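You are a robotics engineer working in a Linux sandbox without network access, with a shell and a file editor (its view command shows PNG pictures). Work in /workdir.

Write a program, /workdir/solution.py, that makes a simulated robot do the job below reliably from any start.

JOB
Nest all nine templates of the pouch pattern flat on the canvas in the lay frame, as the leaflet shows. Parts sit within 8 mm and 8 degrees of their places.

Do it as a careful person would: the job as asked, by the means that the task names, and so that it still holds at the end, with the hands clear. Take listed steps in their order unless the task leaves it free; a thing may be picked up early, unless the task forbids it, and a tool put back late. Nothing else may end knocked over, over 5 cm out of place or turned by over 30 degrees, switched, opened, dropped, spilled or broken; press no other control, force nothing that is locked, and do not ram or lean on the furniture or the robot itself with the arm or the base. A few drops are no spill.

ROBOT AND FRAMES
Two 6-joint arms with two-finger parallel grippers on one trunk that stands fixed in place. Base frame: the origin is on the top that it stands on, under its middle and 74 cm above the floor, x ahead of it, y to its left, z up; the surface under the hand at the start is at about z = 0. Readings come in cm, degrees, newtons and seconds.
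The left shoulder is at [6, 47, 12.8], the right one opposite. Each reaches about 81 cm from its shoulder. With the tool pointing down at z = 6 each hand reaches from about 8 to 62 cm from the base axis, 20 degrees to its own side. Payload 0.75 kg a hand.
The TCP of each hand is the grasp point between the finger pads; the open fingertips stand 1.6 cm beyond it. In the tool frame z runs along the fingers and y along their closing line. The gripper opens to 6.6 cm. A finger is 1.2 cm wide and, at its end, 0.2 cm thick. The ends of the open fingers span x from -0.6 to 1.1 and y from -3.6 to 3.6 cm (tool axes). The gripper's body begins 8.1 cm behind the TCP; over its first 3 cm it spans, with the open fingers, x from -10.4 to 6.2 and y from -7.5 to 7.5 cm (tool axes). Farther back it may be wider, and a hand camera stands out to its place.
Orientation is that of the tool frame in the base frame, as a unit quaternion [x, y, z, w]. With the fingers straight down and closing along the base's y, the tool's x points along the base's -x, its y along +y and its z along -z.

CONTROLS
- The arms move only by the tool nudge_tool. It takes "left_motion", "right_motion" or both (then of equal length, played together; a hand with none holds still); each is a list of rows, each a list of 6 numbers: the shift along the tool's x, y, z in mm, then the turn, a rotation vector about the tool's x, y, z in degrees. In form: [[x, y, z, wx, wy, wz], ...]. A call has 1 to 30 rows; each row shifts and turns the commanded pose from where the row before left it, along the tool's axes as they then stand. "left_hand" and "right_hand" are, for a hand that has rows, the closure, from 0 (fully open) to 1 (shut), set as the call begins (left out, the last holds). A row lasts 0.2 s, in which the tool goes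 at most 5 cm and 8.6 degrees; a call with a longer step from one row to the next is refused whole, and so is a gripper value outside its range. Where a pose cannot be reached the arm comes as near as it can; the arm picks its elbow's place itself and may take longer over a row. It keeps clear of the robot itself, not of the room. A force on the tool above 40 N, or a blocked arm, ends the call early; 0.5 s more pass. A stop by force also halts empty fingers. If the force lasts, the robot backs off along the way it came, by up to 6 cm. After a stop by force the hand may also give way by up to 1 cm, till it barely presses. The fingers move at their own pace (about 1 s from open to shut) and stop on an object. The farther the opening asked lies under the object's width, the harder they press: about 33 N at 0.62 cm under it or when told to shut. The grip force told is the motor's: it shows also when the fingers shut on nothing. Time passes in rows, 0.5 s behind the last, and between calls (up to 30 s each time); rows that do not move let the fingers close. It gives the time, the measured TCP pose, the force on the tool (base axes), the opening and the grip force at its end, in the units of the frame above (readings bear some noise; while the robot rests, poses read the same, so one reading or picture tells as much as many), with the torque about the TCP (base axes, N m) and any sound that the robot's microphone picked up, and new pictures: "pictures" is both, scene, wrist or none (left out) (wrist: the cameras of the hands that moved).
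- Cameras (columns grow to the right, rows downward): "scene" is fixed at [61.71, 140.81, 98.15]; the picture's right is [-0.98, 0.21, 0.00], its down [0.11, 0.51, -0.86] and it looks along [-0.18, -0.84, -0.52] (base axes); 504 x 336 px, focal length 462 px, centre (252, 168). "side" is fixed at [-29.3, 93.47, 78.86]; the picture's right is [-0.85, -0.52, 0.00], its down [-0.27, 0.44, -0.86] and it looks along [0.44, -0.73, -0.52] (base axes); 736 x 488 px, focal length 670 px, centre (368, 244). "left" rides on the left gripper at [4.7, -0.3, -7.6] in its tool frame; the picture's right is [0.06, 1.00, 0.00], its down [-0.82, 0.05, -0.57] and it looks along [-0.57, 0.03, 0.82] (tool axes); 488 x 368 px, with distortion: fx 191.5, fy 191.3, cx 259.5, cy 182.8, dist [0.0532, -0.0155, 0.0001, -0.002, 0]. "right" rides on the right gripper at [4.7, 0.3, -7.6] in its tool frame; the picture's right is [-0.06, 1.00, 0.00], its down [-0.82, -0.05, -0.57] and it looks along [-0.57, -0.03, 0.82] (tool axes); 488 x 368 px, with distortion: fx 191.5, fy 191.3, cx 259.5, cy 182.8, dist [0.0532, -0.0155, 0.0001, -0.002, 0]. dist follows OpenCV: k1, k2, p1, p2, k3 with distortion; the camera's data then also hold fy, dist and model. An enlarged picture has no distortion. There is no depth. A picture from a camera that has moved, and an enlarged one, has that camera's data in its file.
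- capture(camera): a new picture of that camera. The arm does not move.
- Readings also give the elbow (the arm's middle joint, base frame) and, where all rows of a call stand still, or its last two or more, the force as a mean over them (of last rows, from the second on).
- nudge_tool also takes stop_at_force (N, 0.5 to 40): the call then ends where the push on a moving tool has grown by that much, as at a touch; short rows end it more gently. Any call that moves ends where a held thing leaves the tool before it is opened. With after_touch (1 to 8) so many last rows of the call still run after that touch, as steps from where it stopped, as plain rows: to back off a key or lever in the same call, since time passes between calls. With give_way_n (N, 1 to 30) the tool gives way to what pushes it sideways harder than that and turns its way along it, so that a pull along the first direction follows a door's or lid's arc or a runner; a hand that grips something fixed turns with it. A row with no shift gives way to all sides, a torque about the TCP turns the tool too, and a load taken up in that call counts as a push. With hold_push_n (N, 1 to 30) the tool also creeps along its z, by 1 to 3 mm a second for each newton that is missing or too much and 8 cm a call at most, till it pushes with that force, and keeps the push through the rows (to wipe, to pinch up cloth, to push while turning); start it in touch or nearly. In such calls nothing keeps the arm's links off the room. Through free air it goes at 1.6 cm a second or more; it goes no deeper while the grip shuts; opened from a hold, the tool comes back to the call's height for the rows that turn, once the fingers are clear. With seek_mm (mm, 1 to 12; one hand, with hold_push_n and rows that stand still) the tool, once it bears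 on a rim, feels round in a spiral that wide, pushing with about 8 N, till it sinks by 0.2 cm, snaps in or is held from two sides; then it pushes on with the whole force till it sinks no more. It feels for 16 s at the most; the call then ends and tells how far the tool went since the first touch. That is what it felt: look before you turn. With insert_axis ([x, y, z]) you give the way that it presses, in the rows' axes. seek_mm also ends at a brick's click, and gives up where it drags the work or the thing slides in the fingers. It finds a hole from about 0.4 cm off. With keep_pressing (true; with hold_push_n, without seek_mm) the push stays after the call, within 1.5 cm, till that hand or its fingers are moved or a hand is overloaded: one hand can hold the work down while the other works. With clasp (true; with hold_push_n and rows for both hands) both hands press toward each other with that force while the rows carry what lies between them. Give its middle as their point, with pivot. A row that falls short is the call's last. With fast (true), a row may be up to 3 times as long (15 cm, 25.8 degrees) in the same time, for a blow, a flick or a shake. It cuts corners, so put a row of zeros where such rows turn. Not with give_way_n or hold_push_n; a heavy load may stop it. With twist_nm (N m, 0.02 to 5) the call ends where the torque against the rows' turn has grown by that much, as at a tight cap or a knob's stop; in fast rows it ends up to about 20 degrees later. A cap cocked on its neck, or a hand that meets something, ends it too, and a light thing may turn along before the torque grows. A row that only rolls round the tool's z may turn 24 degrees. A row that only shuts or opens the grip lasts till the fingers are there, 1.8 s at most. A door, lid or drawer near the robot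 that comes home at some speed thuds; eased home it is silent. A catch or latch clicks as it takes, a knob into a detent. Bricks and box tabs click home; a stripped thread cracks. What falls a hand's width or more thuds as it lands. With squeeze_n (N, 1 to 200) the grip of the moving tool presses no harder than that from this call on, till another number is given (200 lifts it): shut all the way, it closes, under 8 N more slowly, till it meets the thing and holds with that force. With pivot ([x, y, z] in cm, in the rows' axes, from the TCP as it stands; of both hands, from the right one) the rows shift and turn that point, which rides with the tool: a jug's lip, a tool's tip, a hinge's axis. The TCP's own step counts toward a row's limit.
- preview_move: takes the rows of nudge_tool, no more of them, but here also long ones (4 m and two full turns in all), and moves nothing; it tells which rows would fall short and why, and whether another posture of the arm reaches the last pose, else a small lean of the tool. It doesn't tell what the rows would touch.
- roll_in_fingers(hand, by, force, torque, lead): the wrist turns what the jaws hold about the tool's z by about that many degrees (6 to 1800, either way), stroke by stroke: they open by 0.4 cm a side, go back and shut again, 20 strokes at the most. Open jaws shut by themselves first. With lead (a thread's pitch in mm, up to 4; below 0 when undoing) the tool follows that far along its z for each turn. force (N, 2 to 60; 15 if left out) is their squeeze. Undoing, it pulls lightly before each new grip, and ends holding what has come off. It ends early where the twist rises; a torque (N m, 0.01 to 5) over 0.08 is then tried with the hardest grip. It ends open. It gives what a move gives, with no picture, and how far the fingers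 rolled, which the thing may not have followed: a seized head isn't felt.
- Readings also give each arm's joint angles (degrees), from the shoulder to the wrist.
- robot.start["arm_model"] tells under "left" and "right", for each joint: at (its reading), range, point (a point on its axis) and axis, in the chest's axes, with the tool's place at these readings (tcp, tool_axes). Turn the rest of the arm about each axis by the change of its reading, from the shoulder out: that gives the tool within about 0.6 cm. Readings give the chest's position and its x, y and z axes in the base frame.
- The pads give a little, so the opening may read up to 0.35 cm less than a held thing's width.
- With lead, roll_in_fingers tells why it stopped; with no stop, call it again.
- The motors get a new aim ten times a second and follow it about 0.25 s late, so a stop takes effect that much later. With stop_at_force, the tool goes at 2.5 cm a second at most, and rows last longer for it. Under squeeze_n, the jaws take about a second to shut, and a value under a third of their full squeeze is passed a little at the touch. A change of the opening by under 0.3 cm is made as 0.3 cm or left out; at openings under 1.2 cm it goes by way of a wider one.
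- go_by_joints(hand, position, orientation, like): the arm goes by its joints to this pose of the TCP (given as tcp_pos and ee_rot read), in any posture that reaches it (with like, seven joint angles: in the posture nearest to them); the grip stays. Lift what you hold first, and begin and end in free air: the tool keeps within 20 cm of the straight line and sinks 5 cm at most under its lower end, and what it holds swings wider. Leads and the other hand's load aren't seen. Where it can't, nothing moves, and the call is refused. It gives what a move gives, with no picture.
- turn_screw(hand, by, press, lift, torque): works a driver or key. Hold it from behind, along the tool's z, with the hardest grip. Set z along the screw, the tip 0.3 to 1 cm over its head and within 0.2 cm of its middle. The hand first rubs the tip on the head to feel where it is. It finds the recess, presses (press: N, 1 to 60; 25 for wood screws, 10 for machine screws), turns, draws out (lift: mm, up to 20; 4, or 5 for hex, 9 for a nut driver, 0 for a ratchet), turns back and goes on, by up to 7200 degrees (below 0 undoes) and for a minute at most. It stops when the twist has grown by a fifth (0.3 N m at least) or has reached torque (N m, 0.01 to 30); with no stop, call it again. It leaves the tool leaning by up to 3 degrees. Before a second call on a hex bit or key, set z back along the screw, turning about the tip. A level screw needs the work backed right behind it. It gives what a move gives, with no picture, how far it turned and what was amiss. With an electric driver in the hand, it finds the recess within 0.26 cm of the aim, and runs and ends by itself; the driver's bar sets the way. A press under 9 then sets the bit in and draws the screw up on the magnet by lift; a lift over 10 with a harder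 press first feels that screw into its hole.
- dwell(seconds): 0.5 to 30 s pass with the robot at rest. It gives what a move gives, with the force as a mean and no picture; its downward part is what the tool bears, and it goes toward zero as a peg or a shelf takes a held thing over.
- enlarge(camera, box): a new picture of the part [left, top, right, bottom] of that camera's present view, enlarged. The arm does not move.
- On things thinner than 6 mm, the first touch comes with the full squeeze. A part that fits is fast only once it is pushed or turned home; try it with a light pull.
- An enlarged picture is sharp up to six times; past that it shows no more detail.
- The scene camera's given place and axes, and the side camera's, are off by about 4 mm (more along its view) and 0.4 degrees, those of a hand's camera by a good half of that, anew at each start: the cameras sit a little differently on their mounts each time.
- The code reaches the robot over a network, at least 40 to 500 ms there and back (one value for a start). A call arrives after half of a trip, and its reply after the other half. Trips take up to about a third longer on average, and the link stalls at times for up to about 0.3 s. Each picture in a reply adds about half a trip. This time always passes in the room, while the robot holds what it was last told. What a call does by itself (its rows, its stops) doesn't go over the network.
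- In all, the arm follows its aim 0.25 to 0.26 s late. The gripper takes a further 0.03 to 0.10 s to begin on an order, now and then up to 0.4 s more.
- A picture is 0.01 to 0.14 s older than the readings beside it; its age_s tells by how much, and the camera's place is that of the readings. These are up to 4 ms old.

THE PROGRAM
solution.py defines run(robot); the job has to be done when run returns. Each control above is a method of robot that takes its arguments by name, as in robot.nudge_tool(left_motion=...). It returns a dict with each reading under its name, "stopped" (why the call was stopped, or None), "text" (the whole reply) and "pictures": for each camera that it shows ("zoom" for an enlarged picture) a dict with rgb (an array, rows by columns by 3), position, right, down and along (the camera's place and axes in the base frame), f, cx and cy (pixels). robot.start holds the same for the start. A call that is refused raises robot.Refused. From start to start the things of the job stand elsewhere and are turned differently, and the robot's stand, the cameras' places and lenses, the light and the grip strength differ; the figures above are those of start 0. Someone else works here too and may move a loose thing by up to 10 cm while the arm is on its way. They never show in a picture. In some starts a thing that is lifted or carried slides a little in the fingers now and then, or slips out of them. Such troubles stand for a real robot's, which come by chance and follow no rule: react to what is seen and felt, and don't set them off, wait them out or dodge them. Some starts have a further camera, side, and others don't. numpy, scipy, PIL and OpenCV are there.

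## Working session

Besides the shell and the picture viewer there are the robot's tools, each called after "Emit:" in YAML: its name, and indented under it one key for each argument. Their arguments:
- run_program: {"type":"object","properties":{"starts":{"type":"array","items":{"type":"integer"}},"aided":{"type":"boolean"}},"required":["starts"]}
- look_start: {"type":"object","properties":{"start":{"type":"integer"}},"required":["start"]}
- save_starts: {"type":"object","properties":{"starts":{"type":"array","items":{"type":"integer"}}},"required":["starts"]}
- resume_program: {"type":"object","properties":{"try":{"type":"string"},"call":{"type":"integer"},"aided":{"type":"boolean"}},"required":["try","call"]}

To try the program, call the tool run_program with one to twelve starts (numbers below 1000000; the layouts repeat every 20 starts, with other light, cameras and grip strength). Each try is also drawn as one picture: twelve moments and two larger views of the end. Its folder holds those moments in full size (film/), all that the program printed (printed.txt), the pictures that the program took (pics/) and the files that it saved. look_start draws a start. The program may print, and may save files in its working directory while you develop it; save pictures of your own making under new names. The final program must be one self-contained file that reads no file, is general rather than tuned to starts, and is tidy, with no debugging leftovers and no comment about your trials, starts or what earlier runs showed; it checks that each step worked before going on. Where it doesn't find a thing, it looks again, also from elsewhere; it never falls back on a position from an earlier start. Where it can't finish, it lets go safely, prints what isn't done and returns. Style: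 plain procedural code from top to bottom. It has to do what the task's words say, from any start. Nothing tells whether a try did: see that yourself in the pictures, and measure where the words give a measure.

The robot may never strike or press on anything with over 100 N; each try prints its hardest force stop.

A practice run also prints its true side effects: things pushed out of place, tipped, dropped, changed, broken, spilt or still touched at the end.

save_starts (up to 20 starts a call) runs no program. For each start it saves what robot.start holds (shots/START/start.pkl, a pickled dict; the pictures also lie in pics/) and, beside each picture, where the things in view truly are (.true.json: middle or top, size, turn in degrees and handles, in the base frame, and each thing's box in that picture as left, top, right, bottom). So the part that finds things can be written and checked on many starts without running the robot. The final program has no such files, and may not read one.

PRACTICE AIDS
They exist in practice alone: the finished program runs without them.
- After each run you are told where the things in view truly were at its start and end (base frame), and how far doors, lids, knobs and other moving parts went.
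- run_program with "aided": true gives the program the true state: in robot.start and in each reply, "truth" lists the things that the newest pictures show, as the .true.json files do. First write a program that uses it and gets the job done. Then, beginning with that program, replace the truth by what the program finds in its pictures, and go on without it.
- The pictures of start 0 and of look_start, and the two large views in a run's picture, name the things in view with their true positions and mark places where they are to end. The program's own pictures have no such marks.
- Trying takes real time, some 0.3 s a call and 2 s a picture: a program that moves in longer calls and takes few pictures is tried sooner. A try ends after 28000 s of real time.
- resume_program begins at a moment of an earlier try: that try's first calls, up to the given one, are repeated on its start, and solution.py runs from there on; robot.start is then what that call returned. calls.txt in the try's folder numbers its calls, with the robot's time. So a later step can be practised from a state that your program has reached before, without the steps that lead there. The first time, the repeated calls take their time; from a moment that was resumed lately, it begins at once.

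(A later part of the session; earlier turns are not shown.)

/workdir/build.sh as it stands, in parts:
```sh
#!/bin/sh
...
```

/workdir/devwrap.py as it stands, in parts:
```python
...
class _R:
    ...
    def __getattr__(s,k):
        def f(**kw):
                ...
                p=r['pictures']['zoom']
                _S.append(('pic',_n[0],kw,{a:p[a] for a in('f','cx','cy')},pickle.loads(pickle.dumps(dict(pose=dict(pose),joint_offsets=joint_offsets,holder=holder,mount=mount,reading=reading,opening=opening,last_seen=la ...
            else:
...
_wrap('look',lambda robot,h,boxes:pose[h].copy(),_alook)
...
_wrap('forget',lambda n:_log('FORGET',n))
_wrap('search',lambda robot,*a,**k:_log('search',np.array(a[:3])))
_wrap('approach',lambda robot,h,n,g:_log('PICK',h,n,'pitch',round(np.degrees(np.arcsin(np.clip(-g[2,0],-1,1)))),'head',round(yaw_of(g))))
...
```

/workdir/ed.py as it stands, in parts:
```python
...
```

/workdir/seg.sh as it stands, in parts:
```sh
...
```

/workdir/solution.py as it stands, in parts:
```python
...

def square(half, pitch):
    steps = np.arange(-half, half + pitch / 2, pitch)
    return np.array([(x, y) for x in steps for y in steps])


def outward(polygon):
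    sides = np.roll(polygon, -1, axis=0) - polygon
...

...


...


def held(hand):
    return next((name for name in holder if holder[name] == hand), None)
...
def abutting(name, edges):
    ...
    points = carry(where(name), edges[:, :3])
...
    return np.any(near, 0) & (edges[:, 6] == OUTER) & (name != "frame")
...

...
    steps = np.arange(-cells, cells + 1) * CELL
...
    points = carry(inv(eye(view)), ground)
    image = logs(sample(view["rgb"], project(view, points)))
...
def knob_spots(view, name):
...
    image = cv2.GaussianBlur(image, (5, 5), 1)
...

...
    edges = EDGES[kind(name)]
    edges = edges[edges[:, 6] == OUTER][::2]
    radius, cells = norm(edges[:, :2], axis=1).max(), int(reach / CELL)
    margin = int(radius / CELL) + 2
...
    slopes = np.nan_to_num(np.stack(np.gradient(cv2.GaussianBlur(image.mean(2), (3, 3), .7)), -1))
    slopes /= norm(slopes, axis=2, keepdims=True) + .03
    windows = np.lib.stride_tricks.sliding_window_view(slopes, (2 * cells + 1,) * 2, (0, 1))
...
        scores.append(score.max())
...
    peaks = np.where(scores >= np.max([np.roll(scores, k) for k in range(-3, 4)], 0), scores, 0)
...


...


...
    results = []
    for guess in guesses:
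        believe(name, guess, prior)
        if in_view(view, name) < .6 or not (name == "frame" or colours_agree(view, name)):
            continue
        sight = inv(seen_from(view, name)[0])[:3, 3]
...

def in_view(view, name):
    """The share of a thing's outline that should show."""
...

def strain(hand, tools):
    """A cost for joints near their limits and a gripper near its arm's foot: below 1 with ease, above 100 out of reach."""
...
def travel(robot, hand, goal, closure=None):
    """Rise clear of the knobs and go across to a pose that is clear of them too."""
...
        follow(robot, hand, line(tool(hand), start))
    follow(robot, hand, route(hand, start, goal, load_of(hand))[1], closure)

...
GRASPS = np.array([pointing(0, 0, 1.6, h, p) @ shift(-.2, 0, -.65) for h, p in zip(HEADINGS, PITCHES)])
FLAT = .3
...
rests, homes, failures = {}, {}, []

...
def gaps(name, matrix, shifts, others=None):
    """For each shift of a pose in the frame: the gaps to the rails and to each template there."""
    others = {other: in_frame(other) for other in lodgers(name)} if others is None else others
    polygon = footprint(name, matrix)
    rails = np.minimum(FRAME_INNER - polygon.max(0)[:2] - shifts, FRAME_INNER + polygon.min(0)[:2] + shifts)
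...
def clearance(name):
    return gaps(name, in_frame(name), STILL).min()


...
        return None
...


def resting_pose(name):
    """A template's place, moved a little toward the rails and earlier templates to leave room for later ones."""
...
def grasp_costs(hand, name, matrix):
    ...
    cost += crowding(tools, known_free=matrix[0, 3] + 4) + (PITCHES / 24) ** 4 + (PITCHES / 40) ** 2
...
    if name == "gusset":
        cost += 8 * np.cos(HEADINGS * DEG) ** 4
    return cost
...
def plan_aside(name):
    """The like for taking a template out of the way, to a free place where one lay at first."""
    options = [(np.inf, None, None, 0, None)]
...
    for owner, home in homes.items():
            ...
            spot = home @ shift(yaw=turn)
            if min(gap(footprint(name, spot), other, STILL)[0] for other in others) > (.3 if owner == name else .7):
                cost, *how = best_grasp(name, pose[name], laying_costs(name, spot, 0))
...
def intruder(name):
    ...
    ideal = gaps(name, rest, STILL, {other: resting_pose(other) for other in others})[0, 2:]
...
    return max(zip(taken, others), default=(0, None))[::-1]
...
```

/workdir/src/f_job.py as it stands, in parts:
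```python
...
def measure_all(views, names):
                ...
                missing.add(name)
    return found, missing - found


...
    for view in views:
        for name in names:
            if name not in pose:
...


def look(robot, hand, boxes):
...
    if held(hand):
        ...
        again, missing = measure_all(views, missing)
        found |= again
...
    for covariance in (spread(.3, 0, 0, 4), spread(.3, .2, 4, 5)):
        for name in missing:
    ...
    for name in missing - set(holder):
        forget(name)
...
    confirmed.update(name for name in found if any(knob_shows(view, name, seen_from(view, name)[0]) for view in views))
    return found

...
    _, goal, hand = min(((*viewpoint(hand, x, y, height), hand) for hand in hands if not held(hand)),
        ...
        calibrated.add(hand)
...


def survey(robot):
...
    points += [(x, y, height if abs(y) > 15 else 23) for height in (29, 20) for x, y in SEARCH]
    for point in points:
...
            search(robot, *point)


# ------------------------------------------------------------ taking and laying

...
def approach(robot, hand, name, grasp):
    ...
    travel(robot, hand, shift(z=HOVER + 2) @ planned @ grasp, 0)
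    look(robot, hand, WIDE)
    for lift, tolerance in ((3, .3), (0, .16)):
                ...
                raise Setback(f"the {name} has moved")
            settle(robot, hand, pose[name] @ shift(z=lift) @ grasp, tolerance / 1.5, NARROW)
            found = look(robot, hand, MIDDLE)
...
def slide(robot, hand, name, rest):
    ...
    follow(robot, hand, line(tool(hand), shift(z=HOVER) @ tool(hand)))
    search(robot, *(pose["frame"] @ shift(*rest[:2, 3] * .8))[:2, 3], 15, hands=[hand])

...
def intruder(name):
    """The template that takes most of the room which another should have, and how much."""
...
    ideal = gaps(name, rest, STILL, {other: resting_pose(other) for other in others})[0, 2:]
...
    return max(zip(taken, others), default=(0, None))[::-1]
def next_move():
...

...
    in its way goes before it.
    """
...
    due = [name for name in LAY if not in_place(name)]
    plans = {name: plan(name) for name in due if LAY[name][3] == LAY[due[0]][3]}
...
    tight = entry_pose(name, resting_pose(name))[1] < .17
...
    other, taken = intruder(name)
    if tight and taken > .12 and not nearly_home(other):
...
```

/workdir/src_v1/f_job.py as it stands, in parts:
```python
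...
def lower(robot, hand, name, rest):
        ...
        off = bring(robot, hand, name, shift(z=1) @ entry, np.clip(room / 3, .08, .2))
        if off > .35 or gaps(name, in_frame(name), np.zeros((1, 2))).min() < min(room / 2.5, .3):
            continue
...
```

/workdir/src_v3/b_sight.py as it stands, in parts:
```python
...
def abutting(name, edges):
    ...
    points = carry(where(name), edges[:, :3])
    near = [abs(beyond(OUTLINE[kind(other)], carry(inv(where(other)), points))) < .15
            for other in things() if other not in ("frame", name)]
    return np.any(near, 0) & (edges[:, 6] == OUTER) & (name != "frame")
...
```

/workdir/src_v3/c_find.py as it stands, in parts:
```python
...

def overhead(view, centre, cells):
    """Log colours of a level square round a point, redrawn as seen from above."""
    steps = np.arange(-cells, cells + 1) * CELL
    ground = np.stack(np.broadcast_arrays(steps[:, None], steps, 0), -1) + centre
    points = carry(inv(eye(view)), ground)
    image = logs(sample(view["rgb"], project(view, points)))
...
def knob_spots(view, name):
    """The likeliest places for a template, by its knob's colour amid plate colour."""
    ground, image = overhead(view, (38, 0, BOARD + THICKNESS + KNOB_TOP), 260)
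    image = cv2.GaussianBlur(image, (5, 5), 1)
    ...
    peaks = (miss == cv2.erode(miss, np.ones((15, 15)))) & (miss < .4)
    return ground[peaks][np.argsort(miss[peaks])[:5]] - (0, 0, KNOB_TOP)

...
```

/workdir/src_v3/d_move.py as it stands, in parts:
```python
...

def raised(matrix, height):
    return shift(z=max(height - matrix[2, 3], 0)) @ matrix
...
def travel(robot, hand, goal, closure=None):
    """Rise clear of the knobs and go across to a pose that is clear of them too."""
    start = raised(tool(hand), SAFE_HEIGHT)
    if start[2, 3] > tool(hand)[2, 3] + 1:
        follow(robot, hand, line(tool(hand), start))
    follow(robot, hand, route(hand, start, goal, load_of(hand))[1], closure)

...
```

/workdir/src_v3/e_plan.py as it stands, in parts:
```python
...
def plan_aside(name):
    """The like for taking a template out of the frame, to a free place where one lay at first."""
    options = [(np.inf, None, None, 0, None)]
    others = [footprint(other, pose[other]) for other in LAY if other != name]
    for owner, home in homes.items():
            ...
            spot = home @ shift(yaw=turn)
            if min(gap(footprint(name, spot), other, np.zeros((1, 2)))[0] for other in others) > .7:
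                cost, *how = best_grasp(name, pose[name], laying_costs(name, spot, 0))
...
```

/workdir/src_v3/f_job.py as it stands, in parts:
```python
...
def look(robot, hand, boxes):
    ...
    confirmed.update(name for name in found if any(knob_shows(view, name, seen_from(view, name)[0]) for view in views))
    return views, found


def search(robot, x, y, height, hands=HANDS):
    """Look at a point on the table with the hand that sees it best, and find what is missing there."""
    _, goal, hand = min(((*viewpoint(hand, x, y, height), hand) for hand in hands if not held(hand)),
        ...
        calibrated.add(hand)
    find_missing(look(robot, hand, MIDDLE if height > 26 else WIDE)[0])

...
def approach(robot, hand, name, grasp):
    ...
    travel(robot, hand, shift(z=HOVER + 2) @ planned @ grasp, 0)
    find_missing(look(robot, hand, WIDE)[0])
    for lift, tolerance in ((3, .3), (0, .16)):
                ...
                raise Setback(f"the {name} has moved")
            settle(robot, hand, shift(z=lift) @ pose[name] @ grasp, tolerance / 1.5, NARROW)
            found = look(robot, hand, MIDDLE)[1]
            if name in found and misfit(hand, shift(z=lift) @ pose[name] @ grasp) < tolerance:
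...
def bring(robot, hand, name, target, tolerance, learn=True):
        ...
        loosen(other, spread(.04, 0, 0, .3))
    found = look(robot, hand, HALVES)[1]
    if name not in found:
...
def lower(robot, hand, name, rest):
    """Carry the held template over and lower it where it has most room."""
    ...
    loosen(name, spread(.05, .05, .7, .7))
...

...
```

```bash
cd /workdir && cat > e41.py <<'E'
exec(open('ed.py').read())
# ---- finding
sub('c','''def overhead(view, centre, cells):
    """Log colours of a level square round a point, redrawn as seen from above."""
    steps = np.arange(-cells, cells + 1) * CELL
    ground = np.stack(np.broadcast_arrays(steps[:, None], steps, 0), -1) + centre
''','''def overhead(view, plane, cells):
    """The points of a square in a plane and their log colours, as if seen from above it."""
    steps = np.arange(-cells, cells + 1) * CELL
    ground = carry(plane, np.stack(np.broadcast_arrays(steps[:, None], steps, 0), -1))
''')
sub('c','''"""The likeliest places for a template, by its knob's colour amid plate colour."""
    ground, image = overhead(view, (38, 0, BOARD + THICKNESS + KNOB_TOP), 260)''','''"""The likeliest places for a template's knob, by its colour amid plate colour."""
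    ground, image = overhead(view, shift(38, 0, BOARD + THICKNESS + KNOB_TOP), 260)''')
sub('c','[:5]] - (0, 0, KNOB_TOP)','[:5]]')
sub('c','def likely_poses(','''def likely_poses(view, name, plane, reach):
    """Scores and poses near a plane's origin where a thing's outline best meets edges."""
    edges = EDGES[kind(name)]
    edges = edges[edges[:, 6] == OUTER][::2]
    radius, cells = norm(edges[:, :2], axis=1).max(), int(reach / CELL)
    margin = int(radius / CELL) + 2
    image = overhead(view, plane, cells + margin)[1]
    slopes = np.nan_to_num(np.stack(np.gradient(cv2.GaussianBlur(image.mean(2), (3, 3), .7)), -1))
    slopes /= norm(slopes, axis=2, keepdims=True) + .03
    windows = np.lib.stride_tricks.sliding_window_view(slopes, (2 * cells + 1,) * 2, (0, 1))
    yaws = np.arange(0, 180 if name == "frame" or name in SAME_BOTH_WAYS else 360, 25 / radius)
    inward, scores, offsets = np.cross((0, 0, 1), edges[:, 3:6]), [], []
    for turn in turning(2, yaws * DEG)[:, :2]:
        i, j = np.rint(turn @ edges[:, :3].T / CELL).astype(int) + margin
        score = np.tensordot(inward @ turn.T, windows[i, j]) / len(edges)
        scores.append(score.max())
        offsets.append(np.subtract(np.unravel_index(score.argmax(), score.shape), cells) * CELL)
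    peaks = np.where(scores >= np.max([np.roll(scores, k) for k in range(-3, 4)], 0), scores, 0)
    return [(peaks[i], plane @ shift(*offsets[i], 0, yaws[i])) for i in np.argsort(-peaks)[:3] if peaks[i] > .1]


def perches(view, name, knob):
    """The likeliest poses for a template that has fallen on others, with its knob in the same line of sight."""
    camera, options = eye(view)[:3, 3], []
    for height in np.arange(2.7, 7.5, .8):
        top = knob + (camera - knob) * (height - knob[2]) / (camera[2] - knob[2])
        for tilt in square(30, 10):
            if norm(tilt) < 35:
                options += likely_poses(view, name, screw([*top, *tilt * DEG, 0]) @ shift(z=-KNOB_TOP), 1)
    options = [option for option in options if -.6 < carry(option[1], OUTLINE[kind(name)])[:, 2].min() < 5]
    return [guess for _, guess in sorted(options, key=lambda option: -option[0])[:8]]


def accept(view, name, guesses, prior):
    """Enter a thing in the filter if it fits a picture well near one of the guesses."""
    results = []
    for guess in guesses:
        believe(name, guess, prior)
        if in_view(view, name) < .6 or not (name == "frame" or colours_agree(view, name)):
            continue
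        sight = inv(seen_from(view, name)[0])[:3, 3]
        across = np.c_[np.eye(2), -sight[:2] / sight[2], np.zeros((2, 3))]
        result = fit(view, name, across.T @ across / .3 ** 2 + np.diag([0, 0, 0, 0, 0, (3 * DEG) ** -2]), 2)
        if result:
            results.append((result[0], result[2], guess))
    pose.pop(name, None)
    share, measurement, guess = max(results, key=lambda result: result[0], default=(0, None, None))
    if share > .9:
        believe(name, guess, prior)
        absorb(*measurement)
    return name in pose


def discover(view, name):
    """Search a picture for a thing. A template that was lost may lie at any height and tilt."""
    if name == "frame":
        guesses = [guess for _, guess in likely_poses(view, name, shift(35, 2, RAIL_TOP), 20)]
        if accept(view, name, guesses, spread(3, .02, .05, 15)) and name in last_seen:
            if abs(wrap(yaw_of(pose[name]) - yaw_of(last_seen[name]))) > 90:
                turn_round(name)
        return
    known = [where(other)[:2, 3] for other in things() if other != "frame"]
    known += [(pose["frame"] @ place_of(twin))[:2, 3] for twin in LAY
              if twin != name and kind(twin) == kind(name) and twin not in pose and "frame" in pose]
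    knobs = [knob for knob in knob_spots(view, name) if all(norm(knob[:2] - at) > 2.5 for at in known)]
    guesses = [guess for x, y, z in knobs for _, guess in likely_poses(view, name, shift(x, y, z - KNOB_TOP), 1.25)]
    prior = spread(3, .7, 6, 15) if name in last_seen else spread(3, .05, .1, 15)
    if not accept(view, name, guesses, prior) and name in last_seen:
        accept(view, name, [guess for knob in knobs[:2] for guess in perches(view, name, knob)], prior)


''','def in_view(')
sub('a','''def outward(polygon):''','''def square(half, pitch):
    steps = np.arange(-half, half + pitch / 2, pitch)
    return np.array([(x, y) for x in steps for y in steps])


def outward(polygon):''')
sub('e','def square(','','def resting_pose(')
sub('b','''def held(hand):''','''def unknown():
    return [name for name in ("frame", *LAY) if name not in pose]


def whereabouts():
    """Where each template is or was last seen."""
    return {name: where(name) if name in pose else last_seen[name] for name in LAY if name in {*pose, *last_seen}}


def held(hand):''')
sub('b','''    near = [abs(beyond(OUTLINE[kind(other)], carry(inv(where(other)), points))) < .15
            for other in things() if other not in ("frame", name)]''','''    near = [abs(beyond(OUTLINE[kind(other)], carry(inv(there), points))) < .15
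            for other, there in whereabouts().items() if other != name]''')
# ---- moving
sub('d','def raised(','','def strain(')
sub('d','''    start = raised(tool(hand), SAFE_HEIGHT)
    if start[2, 3] > tool(hand)[2, 3] + 1:
        follow(robot, hand, line(tool(hand), start))
''','''    lowest = carry(tool(hand), load_of(hand))[:, 2].min(initial=np.inf)
    lift = max(SAFE_HEIGHT - tool(hand)[2, 3], SAFE_HEIGHT - 2.5 - lowest, 0)
    start = shift(z=lift) @ tool(hand)
    if lift > 1:
        follow(robot, hand, line(tool(hand), start))
''')
# ---- planning
sub('e','''    if name == "gusset":
        cost +=''','''    cost += 10 * np.maximum(5 - tools[:, 2, 3] - (tools[:, 2, :3] @ GRIPPER[:4].T).min(1), 0) ** 2
    if name == "gusset":
        cost +=''')
sub('e','''def resting_pose(name):''','''def perched():
    """The highest template that lies on another, or in the frame but not flat; None if there is none."""
    if "frame" not in pose:
        return None
    places, names = whereabouts(), [name for name in lodgers() if heights(name).max() > FLAT]
    names += [name for name in LAY if name in pose and name not in holder for other, there in places.items()
              if pose[name][2, 3] > there[2, 3] + .15
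              and gap(footprint(name, pose[name]), footprint(other, there), STILL)[0] < -.5]
    return max(names, key=lambda name: pose[name][2, 3], default=None)


def resting_pose(name):''')
sub('e','FLAT = .3\n','FLAT = .3\nSTILL = np.zeros((1, 2))\n')
sub('e','gaps(name, in_frame(name), np.zeros((1, 2)))','gaps(name, in_frame(name), STILL)')
sub('e','others = [footprint(other, pose[other]) for other in LAY if other != name]','others = [footprint(other, there) for other, there in whereabouts().items() if other != name]')
sub('e','other, np.zeros((1, 2)))[0] for other in others) > .7:','other, STILL)[0] for other in others) > (.3 if owner == name else .7):')
sub('e','taking a template out of the frame, to','taking a template out of the way, to')
# ---- job
sub('f','''        found |= again
    for covariance''','''        found |= again
    find(views, unknown())
    for covariance''')
sub('f','''        forget(name)
    confirmed.update(''','''        forget(name)
    find(views, [name for name in unknown() if name in missing])
    confirmed.update(''')
sub('f','    return views, found\n','    return found\n')
sub('f','''def look(robot, hand, boxes):
    """Bring the filter up to date from a hand's camera, and forget what is no longer there."""''','''def find(views, names):
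    for view in views:
        for name in names:
            if name not in pose:
                discover(view, name)


def look(robot, hand, boxes):
    """Bring the filter up to date from a hand's camera. Gives the things that are where they were."""''')
sub('f','    find_missing(look(robot, hand, MIDDLE if','''    look(robot, hand, MIDDLE if height > 26 or zoomed else WIDE)


''','def survey(')
sub('f','''def search(robot, x, y, height, hands=HANDS):
    """Look at a point on the table with the hand that sees it best, and find what is missing there."""''','''def search(robot, x, y, height, zoomed=False, hands=HANDS):
    """Look at a point on the table with the hand that sees it best."""''')
sub('f','def survey(','''def survey(robot):
    """Find what is missing: where it was last, then all over. A template that lies on others has to go first."""
    points = [(*last_seen[name][:2, 3], height, zoomed) for height, zoomed in ((22, False), (20, True), (15, True))
              for name in unknown() if name in last_seen]
    points += [(x, y, height if abs(y) > 15 else 23) for height in (29, 20) for x, y in SEARCH]
    for point in points:
        if unknown() and not perched():
            search(robot, *point)


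''','# ------------------------------------------------------------ taking')
sub('f','find_missing(look(robot, hand, WIDE)[0])','look(robot, hand, WIDE)')
s=open('src/f_job.py').read()
s=s.replace('MIDDLE)[1]','MIDDLE)').replace('HALVES)[1]','HALVES)').replace('shift(z=lift) @ pose[name] @ grasp','pose[name] @ shift(z=lift) @ grasp').replace('15, [hand])','15, hands=[hand])')
s=s.replace('        follow(robot, hand, line(tool(hand), raised(tool(hand), SAFE_HEIGHT)))\n','').replace('    follow(robot, hand, line(tool(hand), raised(tool(hand), SAFE_HEIGHT)))\n','')
open('src/f_job.py','w').write(s)
sub('f','others, rest, still = lodgers(name), resting_pose(name), np.zeros((1, 2))','others, rest = lodgers(name), resting_pose(name)')
sub('f','gaps(name, rest, still, {','gaps(name, rest, STILL, {')
sub('f','gaps(name, rest, still)','gaps(name, rest, STILL)')
sub('f','''    Within the earliest open step''','''    Within the earliest open step, one that has fallen on others goes first, then
    one that waits in the frame, then one that will have to wait there. What is
    in its way goes before it.
    """
    top = perched()
    if unknown():
        return top, plan_aside(top)
    due = [name for name in LAY if not in_place(name)]
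    plans = {name: plan(name) for name in due if LAY[name][3] == LAY[due[0]][3]}
    name = max(plans, key=lambda name: (name == top, name in lodgers(), plans[name][4] is not None and plans[name][0]))
    tight = entry_pose(name, resting_pose(name))[1] < .17
    if top and (top != name or tight):
        return top, plan_aside(top)
''','    other, taken = intruder(name)')
sub('f','if len(things()) <= len(LAY):\n                break','if unknown() and not perched():\n                break')
E
python e41.py && python - <<'E'
s=open('/workdir/devwrap.py').read()
s=s.replace("_wrap('discover',after=lambda b,r,v,n,rough: r and _log('found',n,_nice(pose[n])))","_wrap('discover',lambda v,n:time.process_time(),lambda b,r,v,n: (n in pose or time.process_time()-b>2) and _log('found' if n in pose else 'notfound',n,n in pose and _nice(pose[n]),f'{time.process_time()-b:.0f}s'))")
s=s.replace("lambda robot,*a:_log('search'","lambda robot,*a,**k:_log('search'")
s=s.replace("doubt=doubt.astype(np.float32))))))","last_seen=last_seen,doubt=doubt.astype(np.float32)))),r.get('truth')))")
open('/workdir/devwrap.py','w').write(s)
E
cat > devdrop.py <<'E'

# ---- development: forced drops to practise the recovery
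_send=send; _D={'n':0,'rng':None,'seen':set()}
def send(robot,hand,poses,closure=None):
    import sys
    if _D['rng'] is None: _D['rng']=np.random.default_rng(int(abs(sum(robot.start['left_joint angles'])*1000+robot.start['right_tcp_pos'][0]*100))+_SEED)
    g=_D['rng']; name=held(hand); callers=[sys._getframe(i).f_code.co_name for i in range(1,4)]
    across=name and 'travel' in callers and norm(poses[-1][:2,3]-reading[hand][:2,3])>8
    down=name and 'settle' in callers and reading[hand][2,3]-poses[-1][2,3]>3
    if _D['n']<_MAXD and name not in _D['seen'] and (across and g.random()<_PA*(.3+len(lodgers())/5) or down and g.random()<_PD):
        _D['n']+=1; _D['seen'].add(name); k=max(1,int(g.uniform(.15,1)*len(poses)))
        _send(robot,hand,poses[:k],closure)
        _log('PRINT DROP',name,_nice(where(name))[:3])
        robot.nudge_tool(**{hand+'_motion':[[0]*6]*3,hand+'_hand':.6})
        note(robot.nudge_tool(**{hand+'_motion':[[0]*6]*6,hand+'_hand':1}))
        raise Setback(f'forced drop of {name}')
    _send(robot,hand,poses,closure)
E
./build.sh && (cat devdrop.py; echo "_SEED=0;_MAXD=3;_PA=.4;_PD=.1") >> solution.py && grep -n "raised\|find_missing" solution.py; cat t37.py; sed -n 40,70p dev.py
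```

```text
1466 solution.py
# replay whole runs through the present look(); prints normalised innovations and trouble
exec(open('dev.py').read())
class Rob:
    def __init__(s,run,L): s.run,s.L=run,L
    def enlarge(s,camera,box): s.n+=1; return {'pictures':{'zoom':picture(s.run,s.L[s.n])}}
def replay(run,upto=9999,verbose=False):
    L=load(run); reset(); reading.clear(); R=Rob(run,L); n=0; out=[]; Z=[]; fits=[]; f0=fit
    def ff(v,nm,*a):
        r=f0(v,nm,*a)
        if r and not a: fits.append(f'{nm[:2]}{r[0]*100:.0f}'+'w'*int(r[1]))
        return r
    globals()['fit']=ff; last={}; cal=set()
    while n<min(upto,max(L)):
        n+=1; e=L[n]
        if e[0]=='move':
            for k in list(holder):
                if e[2][holder[k]+'_opening']>2.4:
                    W=where(k); del holder[k]
                    if 'frame' in pose and k in lodgers(): believe(k,shift(*W[:2,3],CANVAS+THICKNESS,yaw_of(W)),spread(.25,.03,.2,1.5))
                    else: del pose[k]; last_seen[k]=W
            note(e[2])
            for h in HANDS:
                if 1.35<opening[h]<2 and not held(h):
                    k=min((k for k in LAY if k in pose),key=lambda k:norm(where(k)[:2,3]-tool(h)[:2,3]))
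                    believe(k,inv(tool(h))@pose[k],spread(.12,.1,1,1.5)); holder[k]=h
            continue
        h=e[2]['camera']
        if h not in cal: fit_mount(make_view(h,picture(run,e),False)); cal.add(h); continue
        boxes=HALVES if e[2]['box']==HALVES[0] else [e[2]['box']]; R.n=n-1; n+=len(boxes)-1
        b=pose[h].copy(); before=set(pose); views,found=look(R,h,boxes)
        lost=before-set(pose)
        if not held(h): find_missing(views)
        d=nice(inv(b)@pose[h]); way=norm(reading[h][:3,3]-last.get(h,0)); last[h]=reading[h][:3,3]; Z.append((way,*d))
        s=f'{n} {h[0]} {d} '+' '.join(fits)+(f' LOST {lost}' if lost else '')
        if held(h) and 'frame' in pose and boxes is HALVES: s+=f' h {heights(held(h)).min():.2f} {heights(held(h)).max():.2f}'
        if verbose or lost or abs(d[:3]).max()>.6 or abs(d[3:]).max()>2: out.append(s)
        fits.clear()
    globals()['fit']=f0; Z=np.array(Z)
    return '\n'.join([run]+out+[f'big {np.sqrt((Z[Z[:,0]>12,1:]**2).mean(0))} small {np.sqrt((Z[Z[:,0]<12,1:]**2).mean(0))}',*(str(joint_offsets[h]/DEG) for h in HANDS)])
if __name__=='__main__':
    import multiprocessing as mp
    A=[('runs/'+a.split(':')[0],*map(int,a.split(':')[1:])) for a in sys.argv[1:]]
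    with mp.Pool(2) as p:
        for s in p.starmap(replay,A): print(s)
def restore(S):
    for k in('pose','holder','mount','reading','opening'): globals()[k].clear(); globals()[k].update(pickle.loads(pickle.dumps(dict(S[k]))))
    doubt[:]=0; m=len(S['doubt']); doubt[:m,:m]=S['doubt']
    for h in HANDS: joint_offsets[h][:]=S.get('joint_offsets',{}).get(h,0)
def picture(run,e):
    return dict(e[3],rgb=cv2.imread(e[3]['file'])[:,:,::-1])
def show(run,ns,cols=3,S=1,f='tmp/m.png'):
    L=load(run); ims=[]
    for n in ns:
        e=L[n]; restore(e[4]); p=picture(run,e); v=make_view(e[2]['camera'],p); measure_all([v],things())
        im=overlay(v,p['rgb'],S); cv2.putText(im,str(n),(5,20),0,.7,(0,255,255),2); ims.append(im)
    grid(ims,cols,f)
```

```bash
cd /workdir && cat > e42.py <<'E'
exec(open('ed.py').read())
sub('e','''    """For each shift of a pose in the frame: the gaps to the rails and to each template there."""
    others = {other: in_frame(other) for other in lodgers(name)} if others is None else others
''','''    """For each shift of a pose in the frame: the gaps to the rails and to each other template."""
    if others is None:
        others = {other: inv(pose["frame"]) @ there for other, there in whereabouts().items() if other != name}
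''')
sub('f','''    taken = np.minimum(ideal, .4) - gaps(name, rest, STILL)[0, 2:]''','''    taken = np.minimum(ideal, .4) - gaps(name, rest, STILL, {other: in_frame(other) for other in others})[0, 2:]''')
sub('f','''        survey(robot)
        lower(robot, hand, name, rest)''','''        survey(robot)
        if unknown() or perched():
            raise
        lower(robot, hand, name, rest)''')
s=open('t37.py').read().replace("views,found=look(R,h,boxes)","found=look(R,h,boxes)").replace("        if not held(h): find_missing(views)\n","")
open('t37.py','w').write(s)
s=open('dev.py').read().replace("    doubt[:]=0; m=len","    last_seen.clear(); last_seen.update(S.get('last_seen',{}))\n    doubt[:]=0; m=len")
open('dev.py','w').write(s)
E
python e42.py && time python t37.py 015_start30:120 015_start7:130 && ./build.sh && (cat devdrop.py; echo "_SEED=0;_MAXD=3;_PA=.4;_PD=.1") >> solution.py
```

```text
runs/015_start30
5 l [-0.   -0.04  0.06  2.35  0.27 -0.02] 
8 r [-0.    0.02 -0.11 -0.23 -2.71 -0.32] 
10 l [ 0.16  0.05 -0.08 -0.58  2.18  0.33] 
12 l [-0.09 -0.12  0.25  0.26  0.22  2.13] fr100w fa100w fl100 po100
15 r [ 0.18  0.22  0.13 -0.5   0.45 -2.15] fr100w bo100w so100 si100
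48 r [ 0.02  0.07 -0.01 -0.02 -0.   -0.01] ta0 si100w ta0 ta0w ta0w ta0w ta0w LOST {'tab'}
big [0.17 0.21 0.14 0.88 0.98 0.58] small [0.05 0.06 0.05 0.27 0.18 0.5 ]
[ 0.33  0.19 -0.26  0.59  1.69  0.  ]
[-0.61  0.06  0.34  2.07 -0.62  0.  ]
runs/015_start7
5 l [-0.05 -0.01  0.11  0.7  -2.23  0.  ] 
8 r [ 0.04 -0.03  0.01  2.45  3.5   0.02] 
15 r [ 0.03  0.01  0.06  2.06 -2.08 -2.31] fr100w so100w si100 si100
58 r [-0.44 -1.13  0.02 -0.34  0.48 -0.09] fr100w gu100 ta82 so100 bo100 ta82
big [0.15 0.34 0.06 1.04 1.3  0.68] small [0.05 0.06 0.06 0.33 0.22 0.1 ]
[ 0.82  0.32 -0.02 -1.58  0.6   0.  ]
[ 2.12 -0.56  0.88 -3.84 -2.73  0.  ]
1469 solution.py
real	0m28.632s
user	0m50.098s
sys	0m6.235s
```

Emit:
run_program:
  starts: [0,1,2,3,4,5,8,10]
  aided: true

```text
start 0: the program ran to its end; ended at 780 s after 473 calls; force stops 0; side effects: none; picture: runs/016_start0/film.png
truly, at the start (base frame, cm): lay frame middle [33.5, -0.1, 1.0], turned -8.0 degrees; gusset template middle [35.1, 37.3, 2.1], turned -3.0 degrees; tab template middle [24.8, -35.9, 2.1], turned -1.0 degrees; side template middle [38.4, -37.1, 2.1], turned -91.0 degrees; face panel template middle [44.3, 25.8, 2.1], turned 87.0 degrees; body panel template middle [46.3, -26.7, 2.1], turned -91.0 degrees; side template middle [24.8, -25.0, 2.1], turned -1.0 degrees; flap template middle [33.4, 26.4, 2.1], turned 87.0 degrees; sole panel template middle [35.2, -26.1, 2.1], turned -91.0 degrees; pocket template middle [22.5, 30.1, 2.1], turned -60.0 degrees; pouch fittings board middle [36.5, -30.0, 0.6], turned -91.0 degrees; pouch parts board middle [34.8, 29.8, 0.6], turned -93.0 degrees; pouch leaflet middle [66.0, 7.8, 13.3], turned -93.0 degrees
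truly, at the end (base frame, cm): lay frame middle [33.5, -0.1, 1.0], turned -8.0 degrees; gusset template middle [35.4, -8.8, 2.6], turned 172.0 degrees; tab template middle [20.4, -6.6, 2.6], turned 171.0 degrees; side template middle [20.8, 0.2, 2.6], turned -8.0 degrees; face panel template middle [39.0, -2.6, 2.6], turned 172.0 degrees; body panel template middle [28.2, -1.0, 2.6], turned 172.0 degrees; side template middle [45.8, -3.5, 2.6], turned 172.0 degrees; flap template middle [43.8, 5.2, 2.6], turned 172.0 degrees; sole panel template middle [32.3, 6.8, 2.6], turned -8.0 degrees; pocket template middle [23.0, 8.1, 2.6], turned 172.0 degrees; pouch parts board middle [34.8, 29.8, 0.6], turned -93.0 degrees; pouch fittings board middle [36.5, -30.0, 0.6], turned -91.0 degrees
the gusset did not go down
forced drop of side 2
forced drop of body
All nine templates lie in their places.

start 1: the program ran to its end; ended at 721 s after 366 calls; force stops 0; side effects: none; picture: runs/016_start1/film.png
truly, at the start (base frame, cm): lay frame middle [28.2, 4.4, 1.0], turned -169.0 degrees; gusset template middle [33.5, 50.2, 2.1], turned -8.0 degrees; tab template middle [24.7, -34.8, 2.1], turned 1.0 degrees; side template middle [38.4, -35.4, 2.1], turned -89.0 degrees; face panel template middle [41.6, 38.0, 2.1], turned 82.0 degrees; body panel template middle [45.8, -24.6, 2.1], turned -89.0 degrees; side template middle [24.9, -26.3, 2.1], turned 171.0 degrees; flap template middle [30.8, 39.5, 2.1], turned 82.0 degrees; sole panel template middle [34.7, -24.6, 2.1], turned -89.0 degrees; pocket template middle [20.7, 44.1, 2.1], turned -25.0 degrees; pouch fittings board middle [36.2, -28.3, 0.6], turned -89.0 degrees; pouch leaflet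 middle [62.2, 7.1, 13.3], turned -91.0 degrees; pouch parts board middle [32.4, 42.8, 0.6], turned -98.0 degrees
truly, at the end (base frame, cm): lay frame middle [28.2, 4.4, 1.0], turned -169.0 degrees; gusset template middle [32.7, -3.1, 2.6], turned 11.0 degrees; tab template middle [18.0, -6.0, 2.6], turned -169.0 degrees; side template middle [40.9, 5.4, 2.6], turned -168.0 degrees; face panel template middle [34.2, 3.9, 2.6], turned -169.0 degrees; body panel template middle [23.4, 1.7, 2.6], turned -168.0 degrees; side template middle [16.1, 0.3, 2.6], turned 12.0 degrees; flap template middle [36.1, 12.8, 2.6], turned -169.0 degrees; sole panel template middle [24.7, 10.5, 2.6], turned -169.0 degrees; pocket template middle [15.5, 8.5, 2.6], turned -169.0 degrees; pouch parts board middle [32.4, 42.8, 0.6], turned -98.0 degrees; pouch fittings board middle [36.2, -28.3, 0.6], turned -89.0 degrees
forced drop of face
forced drop of side 2
forced drop of body
the body is not where it was
All nine templates lie in their places.

start 2: the program ran to its end; ended at 785 s after 438 calls; force stops 0; side effects: none; picture: runs/016_start2/film.png
truly, at the start (base frame, cm): lay frame middle [38.0, 7.7, 1.0], turned -91.0 degrees; gusset template middle [39.3, 49.9, 2.1], turned 1.0 degrees; tab template middle [23.7, -32.4, 2.1], turned -145.0 degrees; side template middle [35.3, -32.1, 2.1], turned -85.0 degrees; face panel template middle [49.1, 39.1, 2.1], turned 91.0 degrees; body panel template middle [42.1, -21.0, 2.1], turned -85.0 degrees; side template middle [21.4, -21.4, 2.1], turned 1.0 degrees; flap template middle [38.2, 38.9, 2.1], turned 91.0 degrees; sole panel template middle [31.0, -21.5, 2.1], turned -85.0 degrees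; pocket template middle [27.9, 41.8, 2.1], turned 174.0 degrees; pouch fittings board middle [32.7, -25.2, 0.6], turned -85.0 degrees; pouch leaflet middle [61.3, 4.3, 13.3], turned -90.0 degrees; pouch parts board middle [39.4, 42.4, 0.6], turned -89.0 degrees
truly, at the end (base frame, cm): lay frame middle [38.0, 7.7, 1.0], turned -91.0 degrees; gusset template middle [46.3, 10.5, 2.6], turned -91.0 degrees; tab template middle [46.0, -4.4, 2.6], turned -91.0 degrees; side template middle [39.3, -4.9, 2.6], turned 89.0 degrees; face panel template middle [39.9, 13.5, 2.6], turned -91.0 degrees; body panel template middle [39.5, 2.4, 2.6], turned -91.0 degrees; side template middle [39.8, 20.3, 2.6], turned -91.0 degrees; flap template middle [31.5, 17.4, 2.6], turned -91.0 degrees; sole panel template middle [31.3, 5.6, 2.6], turned -91.0 degrees; pocket template middle [31.3, -3.8, 2.6], turned -91.0 degrees; pouch parts board middle [39.4, 42.4, 0.6], turned -89.0 degrees; pouch fittings board middle [32.7, -25.2, 0.6], turned -85.0 degrees
forced drop of face
forced drop of pocket
forced drop of sole
the sole does not lie flat
All nine templates lie in their places.

start 3: the program ran to its end; ended at 1100 s after 470 calls; force stops 0; side effects: none; picture: runs/016_start3/film.png
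truly, at the start (base frame, cm): lay frame middle [28.2, 9.5, 1.0], turned 165.0 degrees; gusset template middle [33.8, 50.0, 2.1], turned -6.0 degrees; tab template middle [28.3, -36.7, 2.1], turned 4.0 degrees; side template middle [41.9, -36.6, 2.1], turned -86.0 degrees; face panel template middle [42.3, 38.1, 2.1], turned 84.0 degrees; body panel template middle [48.8, -25.5, 2.1], turned -86.0 degrees; side template middle [27.3, -25.8, 2.1], turned 4.0 degrees; flap template middle [31.4, 39.2, 2.1], turned 84.0 degrees; sole panel template middle [37.7, -26.0, 2.1], turned -86.0 degrees; pocket template middle [21.3, 37.2, 2.1], turned -55.0 degrees; pouch fittings board middle [39.4, -29.6, 0.6], turned -86.0 degrees; pouch leaflet middle [61.4, 10.7, 13.3], turned -89.0 degrees; pouch parts board middle [33.0, 42.6, 0.6], turned -96.0 degrees
truly, at the end (base frame, cm): lay frame middle [28.2, 9.5, 1.0], turned 165.0 degrees; gusset template middle [29.1, 0.7, 2.6], turned 164.0 degrees; tab template middle [14.4, 4.7, 2.6], turned 165.0 degrees; side template middle [15.7, 11.2, 2.6], turned -15.0 degrees; face panel template middle [33.5, 6.4, 2.6], turned 165.0 degrees; body panel template middle [22.9, 9.3, 2.6], turned 165.0 degrees; side template middle [40.0, 4.5, 2.6], turned 165.0 degrees; flap template middle [39.1, 13.4, 2.6], turned 165.0 degrees; sole panel template middle [27.9, 16.3, 2.6], turned -15.0 degrees; pocket template middle [18.8, 18.9, 2.6], turned 165.0 degrees; pouch parts board middle [33.0, 42.6, 0.6], turned -96.0 degrees; pouch fittings board middle [39.4, -29.6, 0.6], turned -86.0 degrees
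forced drop of side 1
forced drop of side 2
forced drop of pocket
All nine templates lie in their places.

start 4: the program ran to its end; ended at 877 s after 405 calls; force stops 0; side effects: none; picture: runs/016_start4/film.png
truly, at the start (base frame, cm): lay frame middle [32.9, -1.0, 1.0], turned 175.0 degrees; gusset template middle [36.4, 44.6, 2.1], turned -7.0 degrees; tab template middle [23.3, -39.7, 2.1], turned 1.0 degrees; side template middle [36.9, -40.4, 2.1], turned -89.0 degrees; face panel template middle [44.7, 32.5, 2.1], turned 83.0 degrees; body panel template middle [44.4, -29.6, 2.1], turned -89.0 degrees; side template middle [22.8, -28.8, 2.1], turned 1.0 degrees; flap template middle [33.9, 33.8, 2.1], turned 83.0 degrees; sole panel template middle [33.3, -29.5, 2.1], turned -89.0 degrees; pocket template middle [24.2, 35.0, 2.1], turned -7.0 degrees; pouch fittings board middle [34.7, -33.3, 0.6], turned -89.0 degrees; pouch leaflet middle [66.2, 7.4, 13.3], turned -91.0 degrees; pouch parts board middle [35.5, 37.1, 0.6], turned -97.0 degrees
truly, at the end (base frame, cm): lay frame middle [32.9, -1.0, 1.0], turned 175.0 degrees; gusset template middle [35.3, -9.5, 2.6], turned 175.0 degrees; tab template middle [20.2, -8.3, 2.6], turned 175.0 degrees; side template middle [45.3, -3.5, 2.6], turned 176.0 degrees; face panel template middle [38.5, -3.1, 2.6], turned 176.0 degrees; body panel template middle [27.6, -2.2, 2.6], turned 175.0 degrees; side template middle [20.1, -1.6, 2.6], turned -4.0 degrees; flap template middle [42.8, 5.0, 2.6], turned 176.0 degrees; sole panel template middle [31.3, 5.8, 2.6], turned -5.0 degrees; pocket template middle [21.9, 6.5, 2.6], turned 176.0 degrees; pouch parts board middle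 [35.5, 37.1, 0.6], turned -97.0 degrees; pouch fittings board middle [34.7, -33.3, 0.6], turned -89.0 degrees
forced drop of side 2
forced drop of body
forced drop of pocket
All nine templates lie in their places.

start 5: the program ran to its end; ended at 830 s after 381 calls; force stops 0; side effects: none; picture: runs/016_start5/film.png
truly, at the start (base frame, cm): lay frame middle [34.3, 3.2, 1.0], turned 170.0 degrees; gusset template middle [33.2, 41.0, 2.1], turned 12.0 degrees; tab template middle [26.1, -40.2, 2.1], turned 16.0 degrees; side template middle [39.4, -37.4, 2.1], turned -74.0 degrees; face panel template middle [44.9, 32.2, 2.1], turned 102.0 degrees; body panel template middle [43.9, -25.1, 2.1], turned -74.0 degrees; side template middle [22.9, -29.8, 2.1], turned 16.0 degrees; flap template middle [34.2, 30.0, 2.1], turned 102.0 degrees; sole panel template middle [33.2, -27.8, 2.1], turned -74.0 degrees; pocket template middle [24.6, 28.1, 2.1], turned 12.0 degrees; pouch fittings board middle [35.6, -31.1, 0.6], turned -74.0 degrees; pouch parts board middle [34.7, 33.7, 0.6], turned -78.0 degrees; pouch leaflet middle [66.5, -3.6, 13.3], turned -93.0 degrees
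truly, at the end (base frame, cm): lay frame middle [34.3, 3.2, 1.0], turned 170.0 degrees; gusset template middle [35.8, -5.5, 2.6], turned -10.0 degrees; tab template middle [20.9, -2.8, 2.6], turned 170.0 degrees; side template middle [46.5, -0.6, 2.6], turned 170.0 degrees; face panel template middle [39.7, 0.5, 2.6], turned 170.0 degrees; body panel template middle [28.9, 2.5, 2.6], turned 171.0 degrees; side template middle [21.6, 3.9, 2.6], turned -10.0 degrees; flap template middle [44.8, 8.1, 2.6], turned 170.0 degrees; sole panel template middle [33.3, 10.2, 2.6], turned -10.0 degrees; pocket template middle [24.0, 11.7, 2.6], turned 170.0 degrees; pouch parts board middle [34.7, 33.7, 0.6], turned -78.0 degrees; pouch fittings board middle [35.6, -31.1, 0.6], turned -74.0 degrees
forced drop of gusset
forced drop of face
the body is not where it was
forced drop of body
All nine templates lie in their places.

start 8: the program ran to its end; ended at 805 s after 405 calls; force stops 0; side effects: none; picture: runs/016_start8/film.png
truly, at the start (base frame, cm): lay frame middle [39.7, -5.5, 1.0], turned -86.0 degrees; gusset template middle [32.1, 37.2, 2.1], turned 4.0 degrees; tab template middle [31.0, -45.3, 2.1], turned 109.0 degrees; side template middle [48.1, -46.1, 2.1], turned 77.0 degrees; face panel template middle [42.5, 27.0, 2.1], turned 94.0 degrees; body panel template middle [48.0, -35.3, 2.1], turned -93.0 degrees; side template middle [26.6, -33.0, 2.1], turned -3.0 degrees; flap template middle [31.7, 26.2, 2.1], turned 94.0 degrees; sole panel template middle [36.9, -34.4, 2.1], turned -93.0 degrees; pocket template middle [21.9, 25.5, 2.1], turned 4.0 degrees; pouch fittings board middle [38.2, -38.3, 0.6], turned -93.0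 degrees; pouch parts board middle [32.6, 29.8, 0.6], turned -86.0 degrees
truly, at the end (base frame, cm): lay frame middle [39.7, -5.5, 1.0], turned -86.0 degrees; gusset template middle [47.8, -2.1, 2.6], turned -86.0 degrees; tab template middle [48.8, -17.1, 2.6], turned -86.0 degrees; side template middle [40.5, 7.2, 2.6], turned -86.0 degrees; face panel template middle [41.1, 0.4, 2.6], turned -86.0 degrees; body panel template middle [41.7, -10.6, 2.6], turned -86.0 degrees; side template middle [42.0, -18.1, 2.6], turned 94.0 degrees; flap template middle [32.4, 3.5, 2.6], turned -86.0 degrees; sole panel template middle [33.2, -8.0, 2.6], turned 94.0 degrees; pocket template middle [33.9, -17.4, 2.6], turned -86.0 degrees; pouch fittings board middle [38.2, -38.3, 0.6], turned -93.0 degrees; pouch parts board middle [32.6, 29.8, 0.6], turned -86.0 degrees
forced drop of gusset
forced drop of side 2
forced drop of body
All nine templates lie in their places.

start 10: the program ran to its end; ended at 858 s after 397 calls; force stops 0; side effects: none; picture: runs/016_start10/film.png
truly, at the start (base frame, cm): lay frame middle [42.3, 1.7, 1.0], turned -95.0 degrees; gusset template middle [36.4, 45.4, 2.1], turned -7.0 degrees; tab template middle [26.6, -38.4, 2.1], turned -138.0 degrees; side template middle [38.7, -37.0, 2.1], turned -86.0 degrees; face panel template middle [44.7, 33.3, 2.1], turned 83.0 degrees; body panel template middle [45.5, -25.8, 2.1], turned -86.0 degrees; side template middle [24.0, -26.2, 2.1], turned 4.0 degrees; flap template middle [33.9, 34.6, 2.1], turned 83.0 degrees; sole panel template middle [34.5, -26.3, 2.1], turned -86.0 degrees; pocket template middle [23.5, 32.3, 2.1], turned 166.0 degrees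; pouch fittings board middle [36.2, -30.0, 0.6], turned -86.0 degrees; pouch parts board middle [35.5, 37.9, 0.6], turned -97.0 degrees
truly, at the end (base frame, cm): lay frame middle [42.3, 1.7, 1.0], turned -95.0 degrees; gusset template middle [50.7, 3.9, 2.6], turned -95.0 degrees; tab template middle [49.4, -11.1, 2.6], turned -96.0 degrees; side template middle [44.9, 14.2, 2.6], turned -95.0 degrees; face panel template middle [44.3, 7.3, 2.6], turned -95.0 degrees; body panel template middle [43.5, -3.7, 2.6], turned -95.0 degrees; side template middle [42.8, -11.0, 2.6], turned 85.0 degrees; flap template middle [36.5, 11.7, 2.6], turned -95.0 degrees; sole panel template middle [35.5, 0.1, 2.6], turned -95.0 degrees; pocket template middle [34.6, -9.3, 2.6], turned -95.0 degrees; pouch parts board middle [35.5, 37.9, 0.6], turned -97.0 degrees; pouch fittings board middle [36.2, -30.0, 0.6], turned -86.0 degrees
forced drop of gusset
forced drop of face
All nine templates lie in their places.
```

```bash
cd /workdir; mkdir -p src_v4; cp src/*.py src_v4/; for r in runs/016_*; do echo == $r; awk '/PRINT DROP/{p=1} p&&/DROP|found|FORGET|SETD|search/{print} /LOWER|SETD/{p=0}' $r/trace.txt | sed 's/ [0-9]*s / /; s/  */ /g; s/\b0\././g; s/search.*/S/' | cut -c1-70 | tr '\n' ';'; echo; done; ./seg.sh 016_start0 15 120 'look\|settle'
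```

```text
== runs/016_start0
24 PRINT DROP gusset [34.51 -7.58 2.55];260 PRINT DROP side 2 [21.26 .71 7.61];262 FORGET side 2;262 S;264 found side 2 [21.22 .88 1.36 .5 .06 -9.86] 0s;289 S;307 PRINT DROP body [31.71 -3.63 7.67];309 FORGET body;309 S;311 found body [ 31.89 -3.36 1.97 .99 .38 127.88] 2s;
== runs/016_start1
127 PRINT DROP face [35.14 13.63 7.55];129 FORGET face;129 S;131 found face [ 35.02 13.81 2.32 3.43 4.71 -132.41] 2s;175 PRINT DROP side 2 [ 22.99 -19.29 7.3 ];177 FORGET side 2;177 S;180 found side 2 [ 23.11 -19.23 1.3 -.76 5.05 -135.82] 0s;220 PRINT DROP body [22.92 3.99 7.74];222 FORGET body;222 S;226 found body [ 23.02 4.17 1.63 -.02 -.13 -169.23] 0s;234 FORGET body;234 S;238 found body [ 23.03 4.17 1.63 -.03 .12 -169.25] 0s;
== runs/016_start10
28 PRINT DROP gusset [42.67 22.16 7.51];30 FORGET gusset;30 S;32 found gusset [43.11 22.06 1.49 -4.43 1.53 24.96] 0s;80 PRINT DROP tab [ 48.28 -11.09 2.68];195 PRINT DROP face [42.83 7.99 7.53];197 FORGET face;197 S;200 found face [ 42.92 8.23 1.83 1.61 2.39 -89.74] 0s;
== runs/016_start2
154 PRINT DROP face [39.77 11.75 7.26];156 FORGET face;156 S;158 found face [ 39.58 11.68 1.74 .37 .05 -91.71] 0s;269 PRINT DROP pocket [30.81 -3.99 8. ];271 FORGET pocket;271 S;275 found pocket [ 30.57 -4.08 1.79 -6.79 -2.63 -90.58] 0s;317 PRINT DROP sole [31.09 -4.36 7.54];319 FORGET sole;319 S;322 found sole [ 29.42 -4.31 3.26 -14.69 -22.64 103.81] 1s;
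== runs/016_start3
81 PRINT DROP side 1 [39.32 3.95 8.15];83 FORGET side 1;83 S;86 found side 1 [ 39.39 4.07 1.45 .41 3.78 154.72] 0s;94 SETDOWN gusset;265 PRINT DROP side 2 [16.95 12.07 7.8 ];267 FORGET side 2;267 S;271 found side 2 [ 16.96 12.08 1.44 -.09 .3 -15.29] 0s;346 PRINT DROP pocket [20.35 18.64 7.95];348 FORGET pocket;348 S;351 found pocket [ 20.33 18.47 1.52 -1.66 -3.27 165.89] 0s;
== runs/016_start4
183 PRINT DROP side 2 [ 22.11 -27.5 7.18];185 FORGET side 2;185 S;187 found side 2 [ 22.17 -27.24 1.1 3.25 .99 2.48] 0s;233 PRINT DROP body [ 34.61 -13.81 7.47];235 FORGET body;235 S;237 found body [ 34.72 -13.63 2.52 13.05 -19.81 47.94] 2s;282 PRINT DROP pocket [23.62 29.68 7.28];284 FORGET pocket;284 S;286 found pocket [ 23.56 29.8 1.3 -1.74 -.55 -40.45] 0s;
== runs/016_start5
19 PRINT DROP gusset [33.44 20.66 7.51];21 FORGET gusset;21 S;24 FORGET flap;24 S;26 found gusset [33.25 20.43 2.9 3.52 -4.31 81.92] 0s;35 SETDOWN gusset;153 PRINT DROP face [44.29 29.47 7.37];155 FORGET face;155 S;158 found face [ 44.38 29.42 1.29 -1.7 1.82 107.3 ] 0s;242 PRINT DROP body [ 41.31 -24.58 7.15];244 FORGET body;244 S;247 found body [ 41.45 -24.39 1.28 .35 2.9 -51.92] 0s;
== runs/016_start8
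22 PRINT DROP gusset [31.83 34.5 7.36];24 FORGET gusset;24 S;27 found gusset [ 31.82 34.5 1.34 -3.23 -.08 164.49] 0s;188 PRINT DROP side 2 [ 35.24 -24.67 7.48];190 FORGET side 2;190 S;192 found side 2 [ 35.57 -24.44 1.77 4.24 .24 49.5 ] 0s;234 PRINT DROP body [ 40.74 -13.56 7.66];236 FORGET body;236 S;240 found body [ 41.04 -13.05 2.9 -14.61 -10.49 -87.06] 2s;
19 held 1.62
19 LOWER gusset 
24 PRINT DROP gusset [34.51 -7.58 2.55]
26 LOWER gusset 
33 bring z1.00 off .29 [ .03 .12 -.2 .22 -.65 -.23] gap .81 h .66 .94
39 bring z0.12 off .45 [-.11 .17 .53 .25 -.38 -.32] gap .74 h .56 .73
43 bring z1.00 off .17 [-. .12 .06 .3 -.1 .18] gap .82 h 1.03 1.09
49 bring z0.12 off .45 [-.04 .02 .5 .19 -.55 -.64] gap .83 h .50 .74
52 bring z1.00 off .17 [-.16 .04 .07 .35 -.01 -.12] gap .84 h 1.06 1.09
58 bring z0.12 off .46 [-.13 .02 .49 .35 -.57 -.44] gap .86 h .48 .74
61 bring z1.00 off .19 [-.09 -.03 .17 .12 .28 -.31] gap .90 h 1.11 1.23
67 bring z0.12 off .43 [-.11 .09 .48 .47 -.46 -.97] gap .69 h .50 .71
70 bring z1.00 off .21 [ .13 -. -.09 -.08 .56 -.3 ] gap .92 h .80 1.03
76 bring z0.12 off .48 [ .03 .17 .49 .71 -.57 -1.05] gap .60 h .48 .75
79 bring z1.00 off .29 [ .07 .08 -.03 .27 .82 -.85] gap .73 h .80 1.15
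85 bring z0.12 off .43 [-.03 .09 .47 .42 -.53 -1.02] gap .68 h .47 .71
88 bring z1.00 off .27 [ . -.03 .12 -.02 1.25 -.18] gap .97 h .86 1.38
94 bring z0.12 off .44 [-.07 .1 .47 .27 -.61 -1.01] gap .67 h .46 .73
99 bring z1.00 off .20 [ .07 .07 -.07 .16 .7 -.49] gap .81 h .79 1.08
105 bring z0.12 off .40 [-.06 .1 .46 .4 -.48 -.54] gap .77 h .47 .69
105 PRINT the gusset did not go down
105 SETDOWN gusset
115 FORGET gusset
116 search [35.27 37.02 22. ]
118 PICK left gusset pitch -23 head -90
```

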